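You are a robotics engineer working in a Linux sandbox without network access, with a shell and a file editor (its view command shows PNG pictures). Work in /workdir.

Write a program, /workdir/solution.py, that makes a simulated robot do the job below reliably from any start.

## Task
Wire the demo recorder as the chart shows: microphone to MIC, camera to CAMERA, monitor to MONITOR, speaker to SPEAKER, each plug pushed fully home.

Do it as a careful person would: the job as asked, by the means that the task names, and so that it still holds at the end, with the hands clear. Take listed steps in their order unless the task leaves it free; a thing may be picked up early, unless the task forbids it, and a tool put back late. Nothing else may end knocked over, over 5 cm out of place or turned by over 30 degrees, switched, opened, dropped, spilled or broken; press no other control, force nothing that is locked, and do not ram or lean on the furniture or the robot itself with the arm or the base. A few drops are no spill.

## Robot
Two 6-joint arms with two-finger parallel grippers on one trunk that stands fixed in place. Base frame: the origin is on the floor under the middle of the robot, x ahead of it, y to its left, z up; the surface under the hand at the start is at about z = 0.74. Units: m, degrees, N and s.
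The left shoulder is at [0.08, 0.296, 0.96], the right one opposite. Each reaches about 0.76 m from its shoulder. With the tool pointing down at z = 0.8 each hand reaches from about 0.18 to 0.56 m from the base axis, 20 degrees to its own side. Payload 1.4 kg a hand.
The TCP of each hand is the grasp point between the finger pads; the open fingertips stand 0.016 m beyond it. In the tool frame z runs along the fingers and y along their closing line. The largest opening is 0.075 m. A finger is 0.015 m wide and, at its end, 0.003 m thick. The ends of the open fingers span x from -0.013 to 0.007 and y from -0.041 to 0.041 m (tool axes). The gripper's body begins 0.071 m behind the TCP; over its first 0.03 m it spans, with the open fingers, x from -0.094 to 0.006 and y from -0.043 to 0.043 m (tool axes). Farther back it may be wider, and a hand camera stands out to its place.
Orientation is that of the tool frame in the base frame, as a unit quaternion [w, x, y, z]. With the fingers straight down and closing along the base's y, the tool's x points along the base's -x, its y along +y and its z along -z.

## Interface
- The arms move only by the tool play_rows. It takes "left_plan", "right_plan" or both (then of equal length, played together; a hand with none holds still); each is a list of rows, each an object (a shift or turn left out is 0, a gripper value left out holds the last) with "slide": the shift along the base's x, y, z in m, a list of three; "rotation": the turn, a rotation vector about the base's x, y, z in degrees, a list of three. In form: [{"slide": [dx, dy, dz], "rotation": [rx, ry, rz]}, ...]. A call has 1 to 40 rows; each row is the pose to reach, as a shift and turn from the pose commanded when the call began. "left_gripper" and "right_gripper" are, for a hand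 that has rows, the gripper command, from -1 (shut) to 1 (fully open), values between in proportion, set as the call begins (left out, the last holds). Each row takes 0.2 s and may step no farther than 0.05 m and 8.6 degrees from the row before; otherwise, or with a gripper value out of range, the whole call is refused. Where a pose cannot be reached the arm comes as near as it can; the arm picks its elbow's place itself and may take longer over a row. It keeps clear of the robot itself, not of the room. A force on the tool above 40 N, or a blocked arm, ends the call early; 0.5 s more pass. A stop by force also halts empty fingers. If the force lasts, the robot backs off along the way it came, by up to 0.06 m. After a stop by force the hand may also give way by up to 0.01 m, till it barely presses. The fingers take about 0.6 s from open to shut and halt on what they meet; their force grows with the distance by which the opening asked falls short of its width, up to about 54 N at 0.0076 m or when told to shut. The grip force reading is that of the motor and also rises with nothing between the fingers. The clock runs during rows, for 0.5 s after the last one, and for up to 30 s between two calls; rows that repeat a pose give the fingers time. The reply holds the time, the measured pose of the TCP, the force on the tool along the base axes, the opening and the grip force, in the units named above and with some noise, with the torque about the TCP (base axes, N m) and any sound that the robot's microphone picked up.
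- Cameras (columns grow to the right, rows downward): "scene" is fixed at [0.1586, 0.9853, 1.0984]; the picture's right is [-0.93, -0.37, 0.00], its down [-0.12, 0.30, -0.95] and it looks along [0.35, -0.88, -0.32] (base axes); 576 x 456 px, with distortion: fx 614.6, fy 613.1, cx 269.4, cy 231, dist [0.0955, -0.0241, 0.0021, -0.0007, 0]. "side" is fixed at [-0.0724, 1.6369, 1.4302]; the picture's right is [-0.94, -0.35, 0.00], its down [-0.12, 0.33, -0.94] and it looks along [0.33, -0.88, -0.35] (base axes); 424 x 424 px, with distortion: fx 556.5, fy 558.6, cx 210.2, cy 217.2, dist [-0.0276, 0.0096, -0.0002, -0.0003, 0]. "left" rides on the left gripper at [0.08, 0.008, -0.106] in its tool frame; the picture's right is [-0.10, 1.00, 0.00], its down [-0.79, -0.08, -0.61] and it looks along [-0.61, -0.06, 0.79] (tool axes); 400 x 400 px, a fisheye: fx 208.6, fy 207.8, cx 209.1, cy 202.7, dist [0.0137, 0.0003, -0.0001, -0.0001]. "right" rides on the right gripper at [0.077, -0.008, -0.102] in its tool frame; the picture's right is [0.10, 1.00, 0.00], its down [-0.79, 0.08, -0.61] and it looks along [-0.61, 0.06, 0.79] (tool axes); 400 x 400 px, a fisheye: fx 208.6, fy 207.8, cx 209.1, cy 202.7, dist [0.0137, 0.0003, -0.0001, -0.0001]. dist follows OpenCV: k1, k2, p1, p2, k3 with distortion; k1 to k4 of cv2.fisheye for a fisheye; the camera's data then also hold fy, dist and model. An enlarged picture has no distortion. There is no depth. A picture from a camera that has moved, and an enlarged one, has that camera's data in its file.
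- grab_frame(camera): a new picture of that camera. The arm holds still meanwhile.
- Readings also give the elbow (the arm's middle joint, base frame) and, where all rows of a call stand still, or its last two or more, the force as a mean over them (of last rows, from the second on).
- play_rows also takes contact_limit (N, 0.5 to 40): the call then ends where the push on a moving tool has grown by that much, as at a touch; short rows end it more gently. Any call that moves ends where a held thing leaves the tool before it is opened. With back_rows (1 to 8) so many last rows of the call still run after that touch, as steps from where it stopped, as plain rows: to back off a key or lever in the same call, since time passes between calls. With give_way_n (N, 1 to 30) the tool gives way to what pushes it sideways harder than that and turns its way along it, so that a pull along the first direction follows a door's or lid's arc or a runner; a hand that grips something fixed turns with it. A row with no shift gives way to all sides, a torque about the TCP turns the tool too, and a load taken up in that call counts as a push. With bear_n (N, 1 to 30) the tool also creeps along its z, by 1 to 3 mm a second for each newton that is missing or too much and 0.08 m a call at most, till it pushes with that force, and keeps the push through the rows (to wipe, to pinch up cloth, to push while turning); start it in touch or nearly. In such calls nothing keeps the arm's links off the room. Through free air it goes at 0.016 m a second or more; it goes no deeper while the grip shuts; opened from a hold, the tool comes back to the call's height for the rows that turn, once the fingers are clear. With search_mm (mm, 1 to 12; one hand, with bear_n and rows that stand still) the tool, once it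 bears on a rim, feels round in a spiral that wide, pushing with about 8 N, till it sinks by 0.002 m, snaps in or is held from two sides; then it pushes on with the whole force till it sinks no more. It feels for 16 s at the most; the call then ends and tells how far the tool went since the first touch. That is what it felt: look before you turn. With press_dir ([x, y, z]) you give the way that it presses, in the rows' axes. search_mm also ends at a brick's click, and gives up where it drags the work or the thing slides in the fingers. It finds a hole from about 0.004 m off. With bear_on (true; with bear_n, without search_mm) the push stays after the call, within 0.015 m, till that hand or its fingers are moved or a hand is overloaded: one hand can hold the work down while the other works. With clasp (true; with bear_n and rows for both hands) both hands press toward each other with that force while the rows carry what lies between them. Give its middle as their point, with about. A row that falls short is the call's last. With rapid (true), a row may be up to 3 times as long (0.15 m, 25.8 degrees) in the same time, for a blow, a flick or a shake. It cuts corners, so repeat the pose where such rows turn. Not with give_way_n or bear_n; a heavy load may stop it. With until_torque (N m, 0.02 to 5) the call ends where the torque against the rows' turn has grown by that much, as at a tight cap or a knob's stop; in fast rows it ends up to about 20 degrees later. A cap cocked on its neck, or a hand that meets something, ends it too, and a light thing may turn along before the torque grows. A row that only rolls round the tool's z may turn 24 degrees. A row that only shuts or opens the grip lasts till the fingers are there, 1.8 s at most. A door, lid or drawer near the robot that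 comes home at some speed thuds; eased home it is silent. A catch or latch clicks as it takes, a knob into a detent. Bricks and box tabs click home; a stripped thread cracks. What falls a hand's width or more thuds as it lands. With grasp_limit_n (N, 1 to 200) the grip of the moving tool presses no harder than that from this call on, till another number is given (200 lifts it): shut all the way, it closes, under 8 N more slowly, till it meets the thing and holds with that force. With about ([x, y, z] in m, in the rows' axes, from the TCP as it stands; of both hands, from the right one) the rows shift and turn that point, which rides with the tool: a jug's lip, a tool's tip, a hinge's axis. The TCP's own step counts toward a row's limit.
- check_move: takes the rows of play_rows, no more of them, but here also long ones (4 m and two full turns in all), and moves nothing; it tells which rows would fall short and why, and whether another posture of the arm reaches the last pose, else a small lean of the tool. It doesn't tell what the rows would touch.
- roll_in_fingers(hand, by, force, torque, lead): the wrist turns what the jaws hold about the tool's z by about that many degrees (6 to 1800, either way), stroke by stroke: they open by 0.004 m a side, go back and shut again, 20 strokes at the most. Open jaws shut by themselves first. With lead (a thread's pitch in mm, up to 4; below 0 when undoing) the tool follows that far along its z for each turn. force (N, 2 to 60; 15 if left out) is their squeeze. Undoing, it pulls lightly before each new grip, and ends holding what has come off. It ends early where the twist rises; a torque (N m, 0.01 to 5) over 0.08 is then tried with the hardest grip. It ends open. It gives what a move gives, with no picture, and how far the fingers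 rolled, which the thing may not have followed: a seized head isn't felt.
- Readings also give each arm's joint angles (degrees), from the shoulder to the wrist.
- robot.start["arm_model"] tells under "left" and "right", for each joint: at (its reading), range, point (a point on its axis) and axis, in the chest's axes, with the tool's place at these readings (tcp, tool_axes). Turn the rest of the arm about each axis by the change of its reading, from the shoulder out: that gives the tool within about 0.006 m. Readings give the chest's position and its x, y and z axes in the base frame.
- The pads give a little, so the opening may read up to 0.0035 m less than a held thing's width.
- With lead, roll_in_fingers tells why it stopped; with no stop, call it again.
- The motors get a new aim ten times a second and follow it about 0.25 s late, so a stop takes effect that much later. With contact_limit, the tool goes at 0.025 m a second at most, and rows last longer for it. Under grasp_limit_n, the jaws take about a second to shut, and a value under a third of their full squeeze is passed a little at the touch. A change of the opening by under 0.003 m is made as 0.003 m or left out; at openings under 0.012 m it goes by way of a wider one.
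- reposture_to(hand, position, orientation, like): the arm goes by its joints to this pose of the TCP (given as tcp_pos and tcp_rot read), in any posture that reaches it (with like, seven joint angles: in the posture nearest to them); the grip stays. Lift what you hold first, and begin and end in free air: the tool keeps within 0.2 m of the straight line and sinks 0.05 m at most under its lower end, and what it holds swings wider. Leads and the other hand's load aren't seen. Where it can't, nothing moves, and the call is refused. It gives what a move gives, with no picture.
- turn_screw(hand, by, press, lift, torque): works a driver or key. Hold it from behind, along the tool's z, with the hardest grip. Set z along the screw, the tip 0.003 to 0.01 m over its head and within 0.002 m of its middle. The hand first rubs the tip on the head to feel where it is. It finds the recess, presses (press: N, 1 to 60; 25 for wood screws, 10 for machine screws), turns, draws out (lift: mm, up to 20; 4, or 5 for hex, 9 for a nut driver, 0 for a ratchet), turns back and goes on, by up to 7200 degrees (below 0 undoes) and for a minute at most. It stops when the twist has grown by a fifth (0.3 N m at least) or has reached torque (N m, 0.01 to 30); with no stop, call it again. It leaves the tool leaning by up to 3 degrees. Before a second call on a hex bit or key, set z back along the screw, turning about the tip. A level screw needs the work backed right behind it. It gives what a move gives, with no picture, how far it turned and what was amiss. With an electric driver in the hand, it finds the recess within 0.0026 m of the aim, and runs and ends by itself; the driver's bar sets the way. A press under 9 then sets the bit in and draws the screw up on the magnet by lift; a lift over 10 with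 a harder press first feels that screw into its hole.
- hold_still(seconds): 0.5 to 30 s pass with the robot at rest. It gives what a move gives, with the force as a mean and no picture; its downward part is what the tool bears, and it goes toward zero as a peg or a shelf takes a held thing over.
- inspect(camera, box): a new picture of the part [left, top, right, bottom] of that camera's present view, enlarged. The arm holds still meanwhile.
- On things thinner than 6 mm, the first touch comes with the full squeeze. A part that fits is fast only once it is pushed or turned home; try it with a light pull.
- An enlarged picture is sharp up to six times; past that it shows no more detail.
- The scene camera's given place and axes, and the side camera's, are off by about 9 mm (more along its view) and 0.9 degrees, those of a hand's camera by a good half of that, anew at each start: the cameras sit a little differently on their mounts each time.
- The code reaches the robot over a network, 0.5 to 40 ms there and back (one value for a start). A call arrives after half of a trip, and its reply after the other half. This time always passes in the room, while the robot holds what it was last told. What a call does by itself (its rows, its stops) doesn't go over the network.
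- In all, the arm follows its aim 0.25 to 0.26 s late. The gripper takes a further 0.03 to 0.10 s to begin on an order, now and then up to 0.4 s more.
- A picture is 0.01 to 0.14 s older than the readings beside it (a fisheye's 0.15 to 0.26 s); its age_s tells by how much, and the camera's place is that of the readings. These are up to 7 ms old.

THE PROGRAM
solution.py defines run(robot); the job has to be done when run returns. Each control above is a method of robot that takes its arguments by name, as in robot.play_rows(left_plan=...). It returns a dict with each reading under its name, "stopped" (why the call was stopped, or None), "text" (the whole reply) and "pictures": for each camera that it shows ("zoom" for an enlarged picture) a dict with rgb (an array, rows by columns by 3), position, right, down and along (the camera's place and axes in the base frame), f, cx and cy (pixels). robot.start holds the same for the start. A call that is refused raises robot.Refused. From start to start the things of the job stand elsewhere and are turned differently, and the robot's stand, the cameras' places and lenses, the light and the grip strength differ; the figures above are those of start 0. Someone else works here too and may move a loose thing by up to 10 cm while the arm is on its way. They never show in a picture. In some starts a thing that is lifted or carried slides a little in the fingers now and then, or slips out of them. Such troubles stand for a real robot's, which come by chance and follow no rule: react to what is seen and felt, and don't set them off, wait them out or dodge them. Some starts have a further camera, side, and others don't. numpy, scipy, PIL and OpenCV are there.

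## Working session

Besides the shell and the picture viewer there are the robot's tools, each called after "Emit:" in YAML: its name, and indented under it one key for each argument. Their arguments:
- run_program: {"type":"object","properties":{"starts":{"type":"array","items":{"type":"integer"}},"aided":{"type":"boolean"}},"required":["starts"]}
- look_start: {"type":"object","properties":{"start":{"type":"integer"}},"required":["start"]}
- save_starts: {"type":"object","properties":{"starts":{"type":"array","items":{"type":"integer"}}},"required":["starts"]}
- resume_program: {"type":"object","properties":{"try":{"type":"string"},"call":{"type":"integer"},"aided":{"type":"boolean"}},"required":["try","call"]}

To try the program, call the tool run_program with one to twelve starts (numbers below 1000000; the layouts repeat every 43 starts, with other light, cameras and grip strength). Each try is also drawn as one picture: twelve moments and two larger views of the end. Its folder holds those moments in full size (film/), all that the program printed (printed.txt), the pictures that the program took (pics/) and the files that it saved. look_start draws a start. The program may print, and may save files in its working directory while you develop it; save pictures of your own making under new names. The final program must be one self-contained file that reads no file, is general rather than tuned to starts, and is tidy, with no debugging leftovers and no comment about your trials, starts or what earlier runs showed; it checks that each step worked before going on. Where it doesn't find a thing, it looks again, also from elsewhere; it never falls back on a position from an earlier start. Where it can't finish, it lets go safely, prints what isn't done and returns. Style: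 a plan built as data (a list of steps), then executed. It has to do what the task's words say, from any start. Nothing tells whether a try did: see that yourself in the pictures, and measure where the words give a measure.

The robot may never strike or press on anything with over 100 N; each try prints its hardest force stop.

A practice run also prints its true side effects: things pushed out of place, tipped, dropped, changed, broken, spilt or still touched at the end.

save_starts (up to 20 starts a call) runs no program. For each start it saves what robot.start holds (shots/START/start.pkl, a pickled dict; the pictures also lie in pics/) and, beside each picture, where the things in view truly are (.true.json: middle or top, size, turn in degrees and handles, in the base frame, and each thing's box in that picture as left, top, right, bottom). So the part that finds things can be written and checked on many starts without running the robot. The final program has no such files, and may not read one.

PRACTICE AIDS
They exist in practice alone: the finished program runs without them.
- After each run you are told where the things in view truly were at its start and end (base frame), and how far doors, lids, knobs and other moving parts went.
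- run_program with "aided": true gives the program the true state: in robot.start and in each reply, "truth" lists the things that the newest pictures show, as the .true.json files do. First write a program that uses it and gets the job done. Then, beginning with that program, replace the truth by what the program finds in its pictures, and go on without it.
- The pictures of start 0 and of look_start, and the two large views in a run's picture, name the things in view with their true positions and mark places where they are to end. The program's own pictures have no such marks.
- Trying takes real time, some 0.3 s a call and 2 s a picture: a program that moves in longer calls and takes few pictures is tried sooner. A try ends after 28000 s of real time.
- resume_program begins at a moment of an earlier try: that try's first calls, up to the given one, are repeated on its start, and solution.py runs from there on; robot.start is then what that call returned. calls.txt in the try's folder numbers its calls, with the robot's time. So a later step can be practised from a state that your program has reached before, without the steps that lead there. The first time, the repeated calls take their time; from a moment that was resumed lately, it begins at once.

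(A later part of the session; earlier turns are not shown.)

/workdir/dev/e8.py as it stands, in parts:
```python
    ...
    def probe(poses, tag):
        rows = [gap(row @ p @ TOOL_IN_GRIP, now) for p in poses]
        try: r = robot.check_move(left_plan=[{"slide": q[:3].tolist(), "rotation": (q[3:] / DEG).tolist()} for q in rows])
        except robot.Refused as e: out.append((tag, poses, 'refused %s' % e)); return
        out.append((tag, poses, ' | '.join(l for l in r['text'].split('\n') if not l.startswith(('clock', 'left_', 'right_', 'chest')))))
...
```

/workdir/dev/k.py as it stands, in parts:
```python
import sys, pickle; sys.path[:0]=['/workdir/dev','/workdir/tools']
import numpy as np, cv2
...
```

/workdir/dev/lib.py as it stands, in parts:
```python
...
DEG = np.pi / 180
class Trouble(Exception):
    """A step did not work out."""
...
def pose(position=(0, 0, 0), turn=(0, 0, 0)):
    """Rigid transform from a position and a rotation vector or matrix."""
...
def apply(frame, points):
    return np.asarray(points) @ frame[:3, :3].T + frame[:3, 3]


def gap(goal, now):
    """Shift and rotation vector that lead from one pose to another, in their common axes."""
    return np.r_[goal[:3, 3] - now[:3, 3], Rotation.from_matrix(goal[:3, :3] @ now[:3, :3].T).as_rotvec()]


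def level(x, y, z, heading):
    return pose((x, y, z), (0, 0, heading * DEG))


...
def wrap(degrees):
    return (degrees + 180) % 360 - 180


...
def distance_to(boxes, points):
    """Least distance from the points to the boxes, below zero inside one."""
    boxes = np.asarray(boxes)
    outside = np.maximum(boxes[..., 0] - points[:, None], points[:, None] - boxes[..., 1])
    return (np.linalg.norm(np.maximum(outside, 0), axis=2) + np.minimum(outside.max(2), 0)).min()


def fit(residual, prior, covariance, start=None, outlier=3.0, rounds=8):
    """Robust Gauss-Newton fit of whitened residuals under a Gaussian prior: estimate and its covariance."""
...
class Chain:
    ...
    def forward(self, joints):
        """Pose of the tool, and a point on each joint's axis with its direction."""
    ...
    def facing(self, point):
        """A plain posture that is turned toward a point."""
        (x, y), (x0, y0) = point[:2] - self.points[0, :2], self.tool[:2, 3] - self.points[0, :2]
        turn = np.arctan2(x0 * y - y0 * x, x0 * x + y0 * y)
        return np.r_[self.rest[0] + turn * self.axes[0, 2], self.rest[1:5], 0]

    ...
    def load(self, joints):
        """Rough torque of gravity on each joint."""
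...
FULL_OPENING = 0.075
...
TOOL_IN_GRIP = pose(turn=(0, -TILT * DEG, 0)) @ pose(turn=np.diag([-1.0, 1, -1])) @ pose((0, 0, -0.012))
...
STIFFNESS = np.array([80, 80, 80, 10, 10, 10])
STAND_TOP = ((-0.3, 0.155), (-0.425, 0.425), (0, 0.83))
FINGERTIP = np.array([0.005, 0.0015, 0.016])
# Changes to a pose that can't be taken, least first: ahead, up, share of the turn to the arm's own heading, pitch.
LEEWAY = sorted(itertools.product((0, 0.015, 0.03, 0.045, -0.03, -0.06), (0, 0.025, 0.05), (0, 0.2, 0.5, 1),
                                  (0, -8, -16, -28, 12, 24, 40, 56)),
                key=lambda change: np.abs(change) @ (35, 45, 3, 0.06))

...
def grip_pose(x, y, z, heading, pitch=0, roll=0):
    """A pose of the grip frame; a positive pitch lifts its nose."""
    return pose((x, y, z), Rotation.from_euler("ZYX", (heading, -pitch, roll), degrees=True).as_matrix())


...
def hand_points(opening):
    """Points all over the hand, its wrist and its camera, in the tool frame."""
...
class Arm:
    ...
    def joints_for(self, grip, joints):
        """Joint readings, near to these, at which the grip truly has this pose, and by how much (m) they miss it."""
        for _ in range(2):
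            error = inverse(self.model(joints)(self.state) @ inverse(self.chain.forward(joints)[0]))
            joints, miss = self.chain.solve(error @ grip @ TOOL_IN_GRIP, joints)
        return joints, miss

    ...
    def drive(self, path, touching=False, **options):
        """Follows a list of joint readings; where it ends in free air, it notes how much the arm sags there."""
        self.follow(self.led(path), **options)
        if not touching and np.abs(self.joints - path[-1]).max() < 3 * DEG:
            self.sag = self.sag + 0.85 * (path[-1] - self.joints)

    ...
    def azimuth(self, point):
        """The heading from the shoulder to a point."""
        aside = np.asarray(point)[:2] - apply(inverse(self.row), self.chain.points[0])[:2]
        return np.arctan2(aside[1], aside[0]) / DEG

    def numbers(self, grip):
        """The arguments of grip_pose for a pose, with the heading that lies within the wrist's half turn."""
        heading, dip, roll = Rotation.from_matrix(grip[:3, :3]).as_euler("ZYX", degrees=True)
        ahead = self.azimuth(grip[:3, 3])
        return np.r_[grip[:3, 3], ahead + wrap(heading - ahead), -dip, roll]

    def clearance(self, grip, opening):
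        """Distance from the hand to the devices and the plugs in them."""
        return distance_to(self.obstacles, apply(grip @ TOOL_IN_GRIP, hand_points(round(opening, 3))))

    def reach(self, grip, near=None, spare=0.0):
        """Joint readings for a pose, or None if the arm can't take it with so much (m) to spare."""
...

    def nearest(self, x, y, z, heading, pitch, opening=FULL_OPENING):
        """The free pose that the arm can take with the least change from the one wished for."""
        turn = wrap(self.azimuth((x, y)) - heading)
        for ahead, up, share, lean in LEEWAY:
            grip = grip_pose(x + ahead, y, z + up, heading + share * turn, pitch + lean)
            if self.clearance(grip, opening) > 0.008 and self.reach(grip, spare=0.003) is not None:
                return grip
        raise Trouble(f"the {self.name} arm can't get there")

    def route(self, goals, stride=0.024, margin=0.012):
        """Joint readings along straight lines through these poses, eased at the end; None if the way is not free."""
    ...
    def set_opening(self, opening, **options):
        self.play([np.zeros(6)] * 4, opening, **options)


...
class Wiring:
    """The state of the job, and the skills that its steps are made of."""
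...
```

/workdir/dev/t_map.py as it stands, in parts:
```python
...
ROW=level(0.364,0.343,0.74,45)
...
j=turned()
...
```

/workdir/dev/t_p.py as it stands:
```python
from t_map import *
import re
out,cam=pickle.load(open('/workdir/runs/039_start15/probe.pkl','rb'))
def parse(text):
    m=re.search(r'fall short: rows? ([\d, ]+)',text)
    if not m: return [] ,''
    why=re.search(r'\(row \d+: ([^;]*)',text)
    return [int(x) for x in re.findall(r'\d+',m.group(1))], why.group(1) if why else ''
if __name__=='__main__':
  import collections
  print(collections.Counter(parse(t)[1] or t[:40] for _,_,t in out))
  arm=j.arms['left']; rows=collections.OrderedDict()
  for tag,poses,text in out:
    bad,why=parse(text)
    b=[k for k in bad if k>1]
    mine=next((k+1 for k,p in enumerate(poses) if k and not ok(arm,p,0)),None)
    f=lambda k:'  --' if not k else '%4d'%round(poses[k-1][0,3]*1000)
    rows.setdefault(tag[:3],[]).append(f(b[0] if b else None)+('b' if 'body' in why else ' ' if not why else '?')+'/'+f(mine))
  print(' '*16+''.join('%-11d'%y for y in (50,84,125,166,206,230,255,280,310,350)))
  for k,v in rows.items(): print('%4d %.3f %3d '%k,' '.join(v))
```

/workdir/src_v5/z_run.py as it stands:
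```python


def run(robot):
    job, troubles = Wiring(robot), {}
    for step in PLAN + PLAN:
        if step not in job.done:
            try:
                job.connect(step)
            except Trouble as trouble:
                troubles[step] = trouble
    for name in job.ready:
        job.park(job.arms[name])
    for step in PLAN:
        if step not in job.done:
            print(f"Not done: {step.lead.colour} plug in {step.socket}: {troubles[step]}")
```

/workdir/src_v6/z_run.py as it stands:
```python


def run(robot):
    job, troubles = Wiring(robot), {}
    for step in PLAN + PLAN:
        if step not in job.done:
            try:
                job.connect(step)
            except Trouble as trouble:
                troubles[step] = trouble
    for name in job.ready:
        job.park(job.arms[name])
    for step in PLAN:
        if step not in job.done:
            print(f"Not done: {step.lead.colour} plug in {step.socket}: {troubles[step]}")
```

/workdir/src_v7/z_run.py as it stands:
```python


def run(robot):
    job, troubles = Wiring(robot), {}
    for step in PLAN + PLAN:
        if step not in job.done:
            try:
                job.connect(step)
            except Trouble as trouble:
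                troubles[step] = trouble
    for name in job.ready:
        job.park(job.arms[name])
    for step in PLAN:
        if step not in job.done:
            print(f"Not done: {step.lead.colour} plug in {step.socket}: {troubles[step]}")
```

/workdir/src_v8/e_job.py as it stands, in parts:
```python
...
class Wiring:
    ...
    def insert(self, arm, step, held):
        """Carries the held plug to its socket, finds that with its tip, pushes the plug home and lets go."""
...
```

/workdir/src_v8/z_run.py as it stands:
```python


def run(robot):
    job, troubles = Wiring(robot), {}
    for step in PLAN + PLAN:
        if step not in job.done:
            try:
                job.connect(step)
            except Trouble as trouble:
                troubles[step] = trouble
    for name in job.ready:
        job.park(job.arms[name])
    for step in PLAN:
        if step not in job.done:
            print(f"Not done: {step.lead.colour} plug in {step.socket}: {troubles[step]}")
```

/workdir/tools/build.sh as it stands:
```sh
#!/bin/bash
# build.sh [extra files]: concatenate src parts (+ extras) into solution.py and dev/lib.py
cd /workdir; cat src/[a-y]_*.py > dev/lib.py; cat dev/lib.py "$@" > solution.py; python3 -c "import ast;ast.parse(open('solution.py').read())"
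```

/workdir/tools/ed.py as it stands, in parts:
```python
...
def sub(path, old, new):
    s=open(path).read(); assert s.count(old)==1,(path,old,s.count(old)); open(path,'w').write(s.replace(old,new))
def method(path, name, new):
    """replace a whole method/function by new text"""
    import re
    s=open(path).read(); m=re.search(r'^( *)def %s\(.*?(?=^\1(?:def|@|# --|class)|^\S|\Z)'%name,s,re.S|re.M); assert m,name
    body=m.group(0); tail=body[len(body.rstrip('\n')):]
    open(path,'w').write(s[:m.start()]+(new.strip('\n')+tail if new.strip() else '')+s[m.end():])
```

```bash
cd /workdir/dev && export OMP_NUM_THREADS=1 && cat > e9.py <<'E'

import re, pickle
def run(robot):
    job = Wiring(robot); arm = job.arms['left']; row = level(0.364, 0.343, 0.74, 45); arm.row = row
    rng = np.random.default_rng(1); out = []
    for opening, count in ((0.075, 120), (0.034, 200), (0.016, 260)):
        arm.set_opening(opening); arm.set_opening(opening)
        now = arm.tool_read; n = 0
        while n < count:
            y = rng.uniform(0.03, 0.36); z = rng.choice([0.005, 0.02, 0.04, 0.04, 0.06, 0.09, 0.13]); t = rng.uniform(-15, 35)
            h = rng.choice([0, 0, rng.uniform(-40, 40), rng.uniform(-110, 110)]); roll = rng.choice([0, 0, rng.uniform(-25, 25)])
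            xs = np.arange(0.04, -0.15, -0.005)[:39]
            poses = [grip_pose(0.04, y, 0.16, h, t - 32, roll)] + [grip_pose(x, y, z, h, t - 32, roll) for x in xs]
            if arm.reach(poses[1], spare=-0.002) is None: continue
            n += 1
            rows = [gap(row @ p @ TOOL_IN_GRIP, now) for p in poses]
            try: r = robot.check_move(left_plan=[{"slide": q[:3].tolist(), "rotation": (q[3:] / DEG).tolist()} for q in rows])
            except robot.Refused as e: continue
            out.append(((h, z, t, y, roll, arm.opening), poses, ' | '.join(l for l in r['text'].split('\n') if not l.startswith(('clock', 'left_', 'right_', 'chest')))))
    pickle.dump((out, arm.camera), open('probe.pkl', 'wb'))
E
../tools/build.sh dev/e9.py; python3 - <<'E'
import json
for t in json.load(open('/workdir/shots/15/pics/000_scene.true.json'))['things']: print(t)
E
```

```text
{'name': 'red microphone lead', 'centre': [0.147, 0.609, 0.744], 'corners': [[0.24, 0.673, 0.747], [0.24, 0.673, 0.747], [0.091, 0.511, 0.747], [0.091, 0.511, 0.747]], 'top_z': 0.747, 'box': [116, 216, 151, 228]}
{'name': 'red microphone plug', 'centre': [0.068, 0.486, 0.747], 'size': [0.015, 0.015, 0.072], 'yaw': 137.0, 'tilt': 90, 'foot_top_z': [0.74, 0.755], 'box': [103, 226, 116, 233]}
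{'name': 'red microphone plug', 'centre': [0.263, 0.698, 0.747], 'size': [0.015, 0.015, 0.072], 'yaw': -43.0, 'tilt': 90, 'foot_top_z': [0.74, 0.755]}
{'name': 'grey video lead', 'centre': [0.064, 0.653, 0.743], 'corners': [[0.152, 0.724, 0.746], [0.152, 0.724, 0.746], [0.016, 0.551, 0.746], [0.016, 0.551, 0.746]], 'top_z': 0.746, 'box': [125, 207, 150, 210]}
{'name': 'grey video plug', 'centre': [0.001, 0.533, 0.746], 'size': [0.021, 0.012, 0.051], 'yaw': 142.0, 'tilt': 90, 'foot_top_z': [0.74, 0.752]}
{'name': 'grey video plug', 'centre': [0.167, 0.742, 0.746], 'size': [0.021, 0.012, 0.051], 'yaw': -38.0, 'tilt': 90, 'foot_top_z': [0.74, 0.752]}
{'name': 'black video lead', 'centre': [0.69, 0.042, 0.744], 'corners': [[0.731, 0.147, 0.747], [0.731, 0.147, 0.747], [0.606, -0.034, 0.746], [0.606, -0.034, 0.746]], 'top_z': 0.747, 'box': [280, 344, 404, 408]}
{'name': 'black video plug', 'centre': [0.593, -0.054, 0.746], 'size': [0.021, 0.012, 0.051], 'yaw': 145.0, 'tilt': 90, 'foot_top_z': [0.74, 0.752], 'box': [240, 401, 280, 428]}
{'name': 'black video plug', 'centre': [0.745, 0.166, 0.746], 'size': [0.021, 0.012, 0.051], 'yaw': -34.0, 'tilt': 89, 'foot_top_z': [0.74, 0.753], 'box': [400, 331, 429, 350]}
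{'name': 'green speaker lead', 'centre': [0.739, 0.164, 0.743], 'corners': [[0.76, 0.275, 0.746], [0.76, 0.275, 0.746], [0.671, 0.074, 0.746], [0.671, 0.074, 0.746]], 'top_z': 0.746, 'box': [351, 308, 434, 367]}
{'name': 'green speaker plug', 'centre': [0.661, 0.05, 0.746], 'size': [0.012, 0.012, 0.056], 'yaw': 156.0, 'tilt': 90, 'foot_top_z': [0.74, 0.752], 'box': [324, 364, 353, 385]}
{'name': 'green speaker plug', 'centre': [0.771, 0.299, 0.746], 'size': [0.012, 0.012, 0.056], 'yaw': -24.0, 'tilt': 90, 'foot_top_z': [0.74, 0.752], 'box': [426, 296, 445, 311]}
```

Emit:
run_program:
  starts: [15]

```text
start 15: the program ran to its end; ended at 28 s after 586 calls; force stops 0; side effects: none; picture: runs/040_start15/film.png
truly, at the start (base frame, m): red microphone lead middle [0.147, 0.609, 0.744]; red microphone plug middle [0.068, 0.486, 0.747], turned 137.0 degrees; red microphone plug middle [0.263, 0.698, 0.747], turned -43.0 degrees; grey video lead middle [0.064, 0.653, 0.743]; grey video plug middle [0.001, 0.533, 0.746], turned 142.0 degrees; grey video plug middle [0.167, 0.742, 0.746], turned -38.0 degrees; black video lead middle [0.69, 0.042, 0.744]; black video plug middle [0.593, -0.054, 0.746], turned 145.0 degrees; black video plug middle [0.745, 0.166, 0.746], turned -34.0 degrees; green speaker lead middle [0.739, 0.164, 0.743]; green speaker plug middle [0.661, 0.05, 0.746], turned 156.0 degrees; green speaker plug middle [0.771, 0.299, 0.746], turned -24.0 degrees
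truly, at the end (base frame, m): red microphone lead middle [0.147, 0.609, 0.744]; red microphone plug middle [0.068, 0.486, 0.747], turned 137.0 degrees; red microphone plug middle [0.263, 0.698, 0.747], turned -43.0 degrees; grey video lead middle [0.064, 0.653, 0.743]; grey video plug middle [0.001, 0.533, 0.746], turned 142.0 degrees; grey video plug middle [0.167, 0.742, 0.746], turned -38.0 degrees; black video lead middle [0.69, 0.042, 0.744]; black video plug middle [0.593, -0.054, 0.746], turned 145.0 degrees; black video plug middle [0.745, 0.166, 0.746], turned -34.0 degrees; green speaker lead middle [0.739, 0.164, 0.743]; green speaker plug middle [0.661, 0.05, 0.746], turned 156.0 degrees; green speaker plug middle [0.771, 0.299, 0.746], turned -24.0 degrees
```

```bash
cd /workdir/dev && export OMP_NUM_THREADS=1 && ../tools/build.sh src/z_run.py dev/trace.py && cat > t_fit.py <<'E'
from t_p import *
import collections
from scipy.optimize import least_squares
np.set_printoptions(precision=4,suppress=True)
arm=j.arms['left']
out=[((*t,0,0.075),p,x) for t,p,x in out]+pickle.load(open('/workdir/runs/040_start15/probe.pkl','rb'))[0]
B=[];G=[];tags=[];BAD=[]
for tag,poses,text in out:
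    bad,why=parse(text)
    if why and 'body' not in why or 1 in bad: continue
    T=np.array([ROW@p@TOOL_IN_GRIP for p in poses[1:]])
    b=[k-2 for k in bad if k>1]
    if not b: G.append((T[-1],tag[5]))
    elif b[0]==0: BAD.append((T[0],tag[5]))
    else: M=T[b[0]].copy(); M[:3,3]=(T[b[0],:3,3]+T[b[0]-1,:3,3])/2; B.append((M,tag[5])); tags.append(tag)
B,G,BAD=[(np.array([a for a,_ in X]),np.array([w for _,w in X])) for X in (B,G,BAD)]
print(len(tags),len(G[0]),len(BAD[0]))
def sd(P,X,Y,Z0,Z1):
    o=np.stack([P[...,0]-X,P[...,1]-Y,np.maximum(P[...,2]-Z1,Z0-P[...,2])],-1)
    return np.linalg.norm(np.maximum(o,0),axis=-1)+np.minimum(o.max(-1),0)
g=np.array([v for v in itertools.product(np.linspace(-1,1,5),repeat=3) if sorted(np.abs(v))[1]==1])
def hand(w):
    P=hand_points(round(w,3)); return P[P[:,0]<0.05]
HP={w:hand(w) for w in set(np.round(np.r_[B[1],G[1],BAD[1]],3))}
def parts(p,D):
    T,W=D; X,Y,Z0,Z1,R,sx,sy,m=p[:8]; c=p[8:11]; h=p[11:14]
    C=apply(arm.camera,c+g*h)
    P=np.einsum('nij,kj->nki',T[:,:3,:3],C)+T[:,None,:3,3]
    cam=sd(P,X,Y,Z0,Z1).min(1)
    ring=np.linalg.norm(P[:,:,:2]-(sx,sy),axis=2).min(1)-R
    hd=np.zeros(len(T))
    for w,H in HP.items():
        s=np.round(W,3)==w
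        if s.any(): hd[s]=sd(np.einsum('nij,kj->nki',T[s,:3,:3],H)+T[s,None,:3,3],X,Y,Z0,Z1).min(1)-m
    return np.c_[ring,cam,hd]
p0=np.r_[0.165,0.42,0.77,0.84,0.05,*arm.chain.points[0][:2],0, 0,0,-0.016, 0.016,0.016,0.016]
w=np.r_[np.full(8,0.1),np.full(len(p0)-8,0.1)]
def res(p): return np.r_[parts(p,B).min(1),np.minimum(parts(p,G).min(1),0),np.maximum(parts(p,BAD).min(1),0),(p-p0)*w]/0.001
if __name__=='__main__':
  r=least_squares(res,p0,loss='soft_l1',f_scale=1.5,x_scale=0.01,diff_step=None,max_nfev=30)
  p=r.x; print(r.cost,p[:8],p[8:])
  d=parts(p,B); e=d.min(1)*1000; a=d.argmin(1)
  for k in range(3):
   for w in HP:
    s=(a==k)&(np.round(B[1],3)==w)
    if s.any(): print(k,w,s.sum(),np.percentile(e[s],[0,5,25,50,75,95,100]).round(1))
  pickle.dump(p,open('/workdir/out/fit.pkl','wb'))
  for t,x,k in zip(tags,e,a):
    if abs(x)>7: print(np.round(t,3),round(x,1),k)
E
time python3 t_fit.py
```

```text
626 202 33
1481.5006720338524 [ 0.1632  0.4332  0.7693  0.8604  0.0498  0.0659  0.3097 -0.0037] [ 0.0008  0.0238 -0.0169  0.0088  0.0285  0.0148]
0 0.075 37 [-9.6 -6.6 -1.4  1.9  4.8 14.6 20.6]
0 0.016 31 [-15.3 -12.8  -5.4  -1.2   2.5   8.4  13.6]
0 0.034 32 [-12.1  -7.9  -5.2  -1.4   4.7   9.4  11.7]
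1 0.075 89 [-3.3 -2.  -0.8 -0.   0.7  2.   7.8]
1 0.016 61 [-4.6 -1.9 -0.6  0.1  1.   2.8  6.4]
1 0.034 40 [-4.5 -3.2 -0.9 -0.   0.7  2.4 10.4]
2 0.075 192 [-6.9 -3.4 -1.6  0.   1.6  4.6 15. ]
2 0.016 80 [-10.3  -6.7  -2.6  -0.5   0.6   2.9   7.5]
2 0.034 64 [-7.1 -4.4 -0.5  0.4  1.8  4.6  9.5]
[ 0.     0.04  15.     0.206  0.     0.075] 7.8 1
[ 0.     0.04  15.     0.23   0.     0.075] 7.8 1
[ 0.     0.04  15.     0.255  0.     0.075] 7.8 1
[ 0.     0.09  10.     0.125  0.     0.075] 8.7 0
[ 0.     0.09  15.     0.125  0.     0.075] 7.5 0
[ 0.     0.09  32.     0.166  0.     0.075] -9.6 0
[ 0.     0.09  32.     0.23   0.     0.075] 20.6 0
[ 0.     0.09  32.     0.255  0.     0.075] 14.9 2
[-15.13    0.06   21.265   0.156   6.607   0.075] -7.7 0
[21.973  0.13  33.584  0.133 12.963  0.075] 15.0 2
[-16.399   0.13   24.254   0.074   1.281   0.075] 14.0 0
[71.769  0.13   0.833  0.183  0.     0.075] 9.2 2
[  0.      0.04    8.952   0.202 -11.108   0.075] 7.8 2
[38.636  0.09  30.097  0.339  3.744  0.075] 17.3 0
[-37.126   0.09  -13.234   0.134  18.422   0.075] 7.9 0
[-39.558   0.005  17.752   0.252  12.927   0.034] -7.1 2
[13.167  0.13  22.703  0.16  -9.028  0.034] 9.4 0
[ 0.     0.06  13.244  0.204 -7.084  0.034] -8.1 0
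[ 0.     0.09  -3.536  0.122  0.     0.034] 9.3 0
[ 0.     0.06  22.512  0.21   0.     0.034] 11.7 0
[ 0.     0.09  29.348  0.184  4.06   0.034] -12.1 0
[-33.5     0.09   15.834   0.049   0.      0.034] 9.1 0
[ 0.     0.04  17.884  0.159  0.     0.034] -7.7 0
[ 0.     0.06  23.668  0.267  0.     0.034] 10.4 1
[-36.898   0.09   -9.801   0.094   0.      0.034] 9.2 0
[0.    0.09  1.104 0.101 0.    0.034] 9.5 2
[ 0.     0.13  14.514  0.11   0.     0.034] 8.8 0
[ 0.     0.09  -5.091  0.119  0.     0.016] 7.9 0
[89.688  0.005 -5.856  0.099 17.672  0.016] -7.9 2
[ 0.     0.09  34.729  0.156  0.     0.016] -10.0 0
[-9.361  0.04   1.899  0.121  0.     0.016] -11.4 0
[104.977   0.02  -14.667   0.068   0.      0.016] -10.3 2
[-18.501   0.09   -9.141   0.096 -12.463   0.016] 8.9 0
[0.    0.04  4.374 0.152 0.    0.016] -8.5 0
[ 71.878   0.04  -14.981   0.069   0.      0.016] -8.5 2
[-26.757   0.09   32.653   0.144   0.      0.016] 13.6 0
[ 0.     0.04  13.646  0.256  0.     0.016] 7.5 2
[ 0.     0.04  10.945  0.164 11.483  0.016] -15.3 0
[-29.555   0.02   34.772   0.327   0.      0.016] -9.6 2
[ 9.215  0.09  31.285  0.175  0.     0.016] -14.1 0
[-29.696   0.09   22.493   0.133   0.      0.016] -8.6 0
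real	0m17.040s
user	0m16.924s
sys	0m0.088s
```

```bash
cd /workdir && grep -c "out of reach" runs/03[0-6]_start*/trace.txt | grep -v ":0"; grep -h "\[play_rows\].*out of reach" runs/03[0-6]_start*/trace.txt | cut -c1-220 | head -8; cd dev; export OMP_NUM_THREADS=1; cat > t_fit2.py <<'E'
from t_fit import *
def parts(p,D):
    T,W=D; X,Y,Z1,R,R2,z2,m,back,r=p
    c=apply(arm.camera,(0,0.003,-back)); P=T[:,:3,:3]@c+T[:,:3,3]
    cam=sd(P,X,Y,0,Z1)-r
    rel=P-arm.chain.points[0]
    ring=np.minimum(np.linalg.norm(rel[:,:2],axis=1)-R,np.linalg.norm(rel-(0,0,z2),axis=1)-R2)
    hd=np.zeros(len(T))
    for w,H in HP.items():
        s=np.round(W,3)==w
        if s.any(): hd[s]=sd(np.einsum('nij,kj->nki',T[s,:3,:3],H)+T[s,None,:3,3],X,Y,0,Z1).min(1)-m
    return np.c_[ring,cam,hd]
p0=np.r_[0.163,0.433,0.86,0.06,0.08,0.03,0,0.016,0.018]
def res(p): return np.r_[parts(p,B).min(1),np.minimum(parts(p,G).min(1),0),np.maximum(parts(p,BAD).min(1),0),(p-p0)*0.05]/0.001
r=least_squares(res,p0,loss='soft_l1',f_scale=1.5,x_scale=0.01,max_nfev=40)
p=r.x; print(r.cost,p,arm.chain.points[0])
d=parts(p,B); e=d.min(1)*1000; a=d.argmin(1)
for k in range(3):
    s=(a==k); print(k,s.sum(),np.percentile(e[s],[0,5,25,50,75,95,100]).round(1))
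for t,x,k in sorted(zip(tags,e,a),key=lambda v:v[0][3]):
    if abs(t[0])<10 and t[1]==0.04 and 0<t[2]<21 and 0.11<t[3]<0.28 and abs(t[4])<5: print(np.round(t,3),round(x,1),k)
E
python3 t_fit2.py
```

```text
runs/030_start23/trace.txt:3
runs/030_start4315/trace.txt:2
runs/030_start4339/trace.txt:4
runs/030_start8637/trace.txt:2
runs/032_start68/trace.txt:19
 342    [play_rows] left hand out of reach, approached as far as the arm can: row 30 (row 30: the arm can't take that pose from this posture; short by 0.003 m and 0.0 degrees)
  13    [play_rows] left hand out of reach, approached as far as the arm can: row 4 (row 4: the arm would meet the robot's body; short by 0.003 m and 1.0 degrees)
   7    [play_rows] left hand out of reach, approached as far as the arm can: row 8 (row 8: the arm would meet the robot's body; short by 0.004 m and 2.0 degrees)
  17    [play_rows] left hand out of reach, approached as far as the arm can: row 7 (row 7: the arm would meet the robot's body; short by 0.009 m and 5.0 degrees)
 189    [play_rows] left hand out of reach, approached as far as the arm can: row 3 (row 3: the arm would meet the robot's body; short by 0.007 m and 0.0 degrees)
626 202 33
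1619.1411732190566 [ 0.1605  0.4299  0.8574  0.0632  0.08    0.0407 -0.0007  0.0208  0.0174] [0.06   0.3001 0.9191]
0 82 [-9.8 -5.3 -2.2  0.5  2.   6.6 17.6]
1 183 [-6.6 -4.1 -1.9  0.3  1.6  9.5 26.9]
2 361 [-10.6  -4.8  -1.9   0.    1.9   5.9  17. ]
[6.225 0.04  3.693 0.12  0.    0.016] -3.3 2
[ 0.     0.04  16.104  0.121  0.     0.034] -2.5 2
[-9.361  0.04   1.899  0.121  0.     0.016] -3.3 0
[ 0.     0.04  16.967  0.123  0.     0.075] -0.4 2
[ 0.     0.04  14.124  0.125  0.     0.034] -0.1 0
[ 0.     0.04  10.     0.125  0.     0.075] -0.7 2
[ 0.     0.04  15.     0.125  0.     0.075] 0.7 2
[ 0.     0.04  20.     0.125  0.     0.075] -2.1 2
[ 0.     0.04   6.879  0.128 -1.896  0.034] -1.0 2
[0.    0.04  4.374 0.152 0.    0.016] -3.4 2
[ 0.     0.04  17.884  0.159  0.     0.034] -2.4 2
[ 0.     0.04  10.     0.166  0.     0.075] 2.2 2
[ 0.     0.04  15.     0.166  0.     0.075] 2.3 2
[ 0.     0.04  20.     0.166  0.     0.075] 0.3 1
[6.921 0.04  7.796 0.169 0.    0.075] 4.2 2
[ 0.     0.04  13.143  0.172  0.     0.016] 2.4 2
[0.    0.04  1.138 0.176 4.124 0.016] -0.3 2
[0.    0.04  8.854 0.177 0.    0.075] 6.3 2
[0.    0.04  3.385 0.178 0.    0.075] 3.8 2
[ 0.     0.04  10.     0.206  0.     0.075] 2.5 2
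[ 0.     0.04  15.     0.206  0.     0.075] 11.0 1
[ 0.     0.04  20.     0.206  0.     0.075] 0.3 1
[0.    0.04  8.062 0.207 0.    0.034] 4.6 2
[ 0.     0.04  20.803  0.219  0.     0.075] -0.4 1
[ 0.     0.04  10.     0.23   0.     0.075] 3.4 2
[ 0.     0.04  15.     0.23   0.     0.075] 11.0 1
[ 0.     0.04  20.     0.23   0.     0.075] 0.3 1
[0.    0.04  4.965 0.235 0.    0.075] 0.3 2
[ 0.     0.04  10.     0.255  0.     0.075] 3.3 2
[ 0.     0.04  15.     0.255  0.     0.075] 9.6 2
[ 0.     0.04  20.     0.255  0.     0.075] 0.3 1
[ 0.     0.04  13.646  0.256  0.     0.016] 8.2 2
[1.077 0.04  0.416 0.264 0.    0.075] 0.5 2
```

```bash
cd /workdir/dev; export OMP_NUM_THREADS=1; cat > t_fit3.py <<'E'
from t_fit import *
def parts(p,D):
    T,W=D; X,Y,Z1,R,R2,m,back,r,y2,b2=p
    c=apply(arm.camera,[(0,0,-back),(0,y2,-b2)]); P=np.einsum('nij,kj->nki',T[:,:3,:3],c)+T[:,None,:3,3]
    cam=sd(P,X,Y,0,Z1).min(1)-r
    rel=P[:,0]-arm.chain.points[0]
    ring=np.linalg.norm(rel[:,:2],axis=1)-np.interp(rel[:,2],(-0.03,0.01),(R,R2))
    hd=np.zeros(len(T))
    for w,H in HP.items():
        s=np.round(W,3)==w
        if s.any(): hd[s]=sd(np.einsum('nij,kj->nki',T[s,:3,:3],H)+T[s,None,:3,3],X,Y,0,Z1).min(1)-m
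    return np.c_[ring,cam,hd]
p0=np.r_[0.163,0.433,0.86,0.06,0.08,0,0.016,0.018,0.035,0.016]
def res(p): return np.r_[parts(p,B).min(1),np.minimum(parts(p,G).min(1),0),np.maximum(parts(p,BAD).min(1),0),(p-p0)*0.05]/0.001
r=least_squares(res,p0,loss='soft_l1',f_scale=1.5,x_scale=0.01,max_nfev=40)
p=r.x; print(r.cost,p,arm.chain.points[0])
d=parts(p,B); e=d.min(1)*1000; a=d.argmin(1)
for k in range(3):
    s=(a==k); print(k,s.sum(),np.percentile(e[s],[0,5,25,50,75,95,100]).round(1))
print(apply(arm.camera,[(0,0,-p[6]),(0,p[8],-p[9])]))
import glob
for f in sorted(glob.glob('/workdir/runs/03[356]_start*/log.pkl')):
    L=[r for n,k,r in pickle.load(open(f,'rb')) if n=='play_rows']; o=[]
    for n,sg in (('left',1),('right',-1)):
        T=np.array([pose(r[n+'_tcp_pos'],Rotation.from_quat(np.roll(r[n+'_tcp_rot'],-1)).as_matrix()) for r in L])
        M=np.diag([1,sg,1,1.]); T=M@T@M
        W=np.array([min(HP,key=lambda w:abs(w-r[n+'_width'])) for r in L])
        o.append((parts(p,(T,W)).min(0)*1000).round())
    print(f.split('/')[-2],*o)
E
python3 t_fit3.py
```

```text
626 202 33
1567.078600078136 [ 0.1621  0.4319  0.8591  0.0654  0.0801 -0.0026  0.0118  0.0112  0.0018  0.0281] [0.06   0.3001 0.9191]
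0 82 [-16.3  -9.9  -3.5   0.2   3.    8.8  13.7]
1 201 [-6.1 -3.3 -1.4  0.1  1.3  7.7 25.2]
2 343 [-10.4  -4.7  -1.7   0.    1.6   4.4  15.9]
[[ 0.0839  0.0079 -0.1119]
 [ 0.0924  0.0087 -0.1259]]
033_start111 [128.  70. 117.] [113.  85. 127.]
033_start116 [75. 38. 63.] [91. 38. 89.]
033_start19 [86. 37. 59.] [77. 23. 80.]
033_start21 [77. 23. 67.] [68. 12. 85.]
033_start29 [75. 35. 66.] [90. 20. 74.]
033_start31 [63. 41. 68.] [88. 17. 79.]
033_start32 [76. 35. 64.] [94. 41. 94.]
033_start33 [77. 36. 69.] [90. 39. 93.]
033_start35 [83. 34. 63.] [102.  40.  87.]
033_start36 [76. 36. 67.] [85. 42. 86.]
033_start38 [73. 30. 62.] [91. 36. 86.]
033_start42 [130.  89. 107.] [101.  74. 124.]Traceback (most recent call last):
  File "/workdir/dev/t_fit3.py", line 23, in <module>
    L=[r for n,k,r in pickle.load(open(f,'rb')) if n=='play_rows']; o=[]
             ^^^^^
TypeError: cannot unpack non-iterable NoneType object
```

```bash
cd /workdir
cat > /tmp/e1.py <<'E'
import sys; sys.path.insert(0,'/workdir/tools')
from ed import *
sub(C,'STAND_TOP = ((-0.3, 0.155), (-0.425, 0.425), (0, 0.83))','STAND_TOP = ((-0.3, 0.16), (-0.43, 0.43), (0, 0.857))')
method(C,'reach','''
    def leeway(self, joints, opening):
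        """How far (m) a posture keeps from the robot's own body and from the ends of the joints."""
        tool, hand = self.chain.forward(joints)[0], hand_points(round(opening, 3))
        camera = apply(tool @ self.camera, [(0, 0, -0.02)])
        *aside, up = camera[0] - self.chain.points[0]
        return min(distance_to([STAND_TOP], apply(tool, hand[hand[:, 0] < 0.05])),
                   distance_to([STAND_TOP], camera) - 0.016,
                   np.hypot(*aside) - np.interp(up, (-0.03, 0.01), (0.065, 0.08)),
                   0.3 * (np.minimum(joints - self.chain.limits[:, 0], self.chain.limits[:, 1] - joints).min() - DEG),
                   0.1 * (joints[2] - 20 * DEG))

    def room(self, grip, opening):
        """The leeway of the posture for a pose; far below zero if there is none."""
        joints, miss = self.joints_for(grip, self.chain.facing(apply(self.row, grip[:3, 3])))
        return self.leeway(joints, opening) if miss < 0.0005 else -1

    def suits(self, grip, opening, clear=0.008, spare=0.005):
        """Whether the arm can take a pose, so clear of the devices and with so much leeway."""
        return self.clearance(grip, opening) > clear and self.room(grip, opening) > spare
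''')
method(C,'nearest','''
    def nearest(self, x, y, z, heading, pitch, opening=FULL_OPENING):
        """The pose that suits the arm with the least change from the one wished for."""
        turn = wrap(self.azimuth((x, y)) - heading)
        for ahead, up, share, lean in CHANGES:
            grip = grip_pose(x + ahead, y, z + up, heading + share * turn, pitch + lean)
            if self.suits(grip, opening):
                return grip
        raise Trouble(f"the {self.name} arm can't get there")
''')
sub(C,'LEEWAY = sorted(itertools.product((0, 0.015, 0.03, 0.045, -0.03, -0.06), (0, 0.025, 0.05), (0, 0.2, 0.5, 1),\n                                  (0, -8, -16, -28, 12, 24, 40, 56)),\n                key','CHANGES = sorted(itertools.product((0, 0.015, 0.03, 0.045, -0.03, -0.06), (0, 0.025, 0.05), (0, 0.2, 0.5, 1),\n                                   (0, -8, -16, -28, 12, 24, 40, 56)),\n                 key')
method(C,'route','''
    def route(self, goals, stride=0.024, margin=0.012, spare=-0.004, opening=0):
        """Joint readings along straight lines through these poses, eased at the end; None if the way is not free."""
        stops, path, opening = [self.numbers(self.grip)], [self.joints], max(opening, self.opening)
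        margin = min(margin, *(self.clearance(grip, opening) - 0.002 for grip in (self.grip, goals[-1])))
        spare = min(spare, self.leeway(path[0], opening) - 0.002, max(self.room(goals[-1], opening) - 0.002, -0.004))
        for goal in map(self.numbers, goals):
            length = max(np.linalg.norm((goal - stops[-1])[:3]), 0.27 * DEG * np.linalg.norm((goal - stops[-1])[3:]))
            stops += list(np.linspace(stops[-1], goal, int(length / stride) + 2)[1:])
        if length > 0.008:
            stops[-1:] = [stops[-2] + share * (stops[-1] - stops[-2]) for share in (0.6, 0.9, 1)]
        for grip in (grip_pose(*stop) for stop in stops[1:]):
            joints, miss = self.joints_for(grip, path[-1])
            if miss > 0.0005 or self.clearance(grip, opening) < margin or self.leeway(joints, opening) < spare:
                return None
            path.append(joints)
        return path[1:]
''')
method(C,'travel','''
    def travel(self, goal, opening=None):
        """Goes to a pose by way of the free air over the bench."""
        start, end = self.numbers(self.grip), self.numbers(goal)
        middle = (start + end) / 2
        detours = [[]] + [[np.r_[x, stop[1:4], pitch, 0] for stop in stops] for x, pitch, stops in (
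            (-0.13, -20, [middle]), (-0.08, -10, [middle]), (-0.13, -20, [start, end]), (-0.06, -30, [middle]),
            (-0.06, -30, [start, end]))]
        for spare, height, vias in itertools.product((0.005, -0.002), (0.075, 0.11, 0.16, 0.21), detours):
            stops = [np.r_[stop[:2], max(stop[2], height), stop[3:]] for stop in (start, *vias, end)]
            goals = [grip_pose(*stop) for stop in stops[int(start[2] >= height):]] + [goal] * int(end[2] < height)
            path = self.route(goals, spare=spare)
            if path is not None:
                return self.drive(path, opening=opening)
        raise Trouble("no way leads there")
''')
E
python3 /tmp/e1.py; grep -n "travel(" src/e_job.py
```

```text
92:                arm.travel(grip_pose(-0.13, arm.side * (0.13, 0.03, 0.22)[attempt % 3], 0.17, 0, 4))
111:                arm.travel(grip_pose(x, side * y, z, side * heading, pitch))
135:                return arm.travel(grip, opening=FULL_OPENING)
241:        arm.travel(raised(grip, 0.03), opening=self.span(lead) + 0.03 * max(0, skew - 0.36))
338:            arm.travel(front)
480:                arm.travel(grip_pose(x, home[1, 3] + aside, z, 0, pitch), opening=FULL_OPENING)
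580:                return arm.travel(to_row @ grip_pose(x, arm.side * y, z, 20 * arm.side, -32), opening=FULL_OPENING)
```

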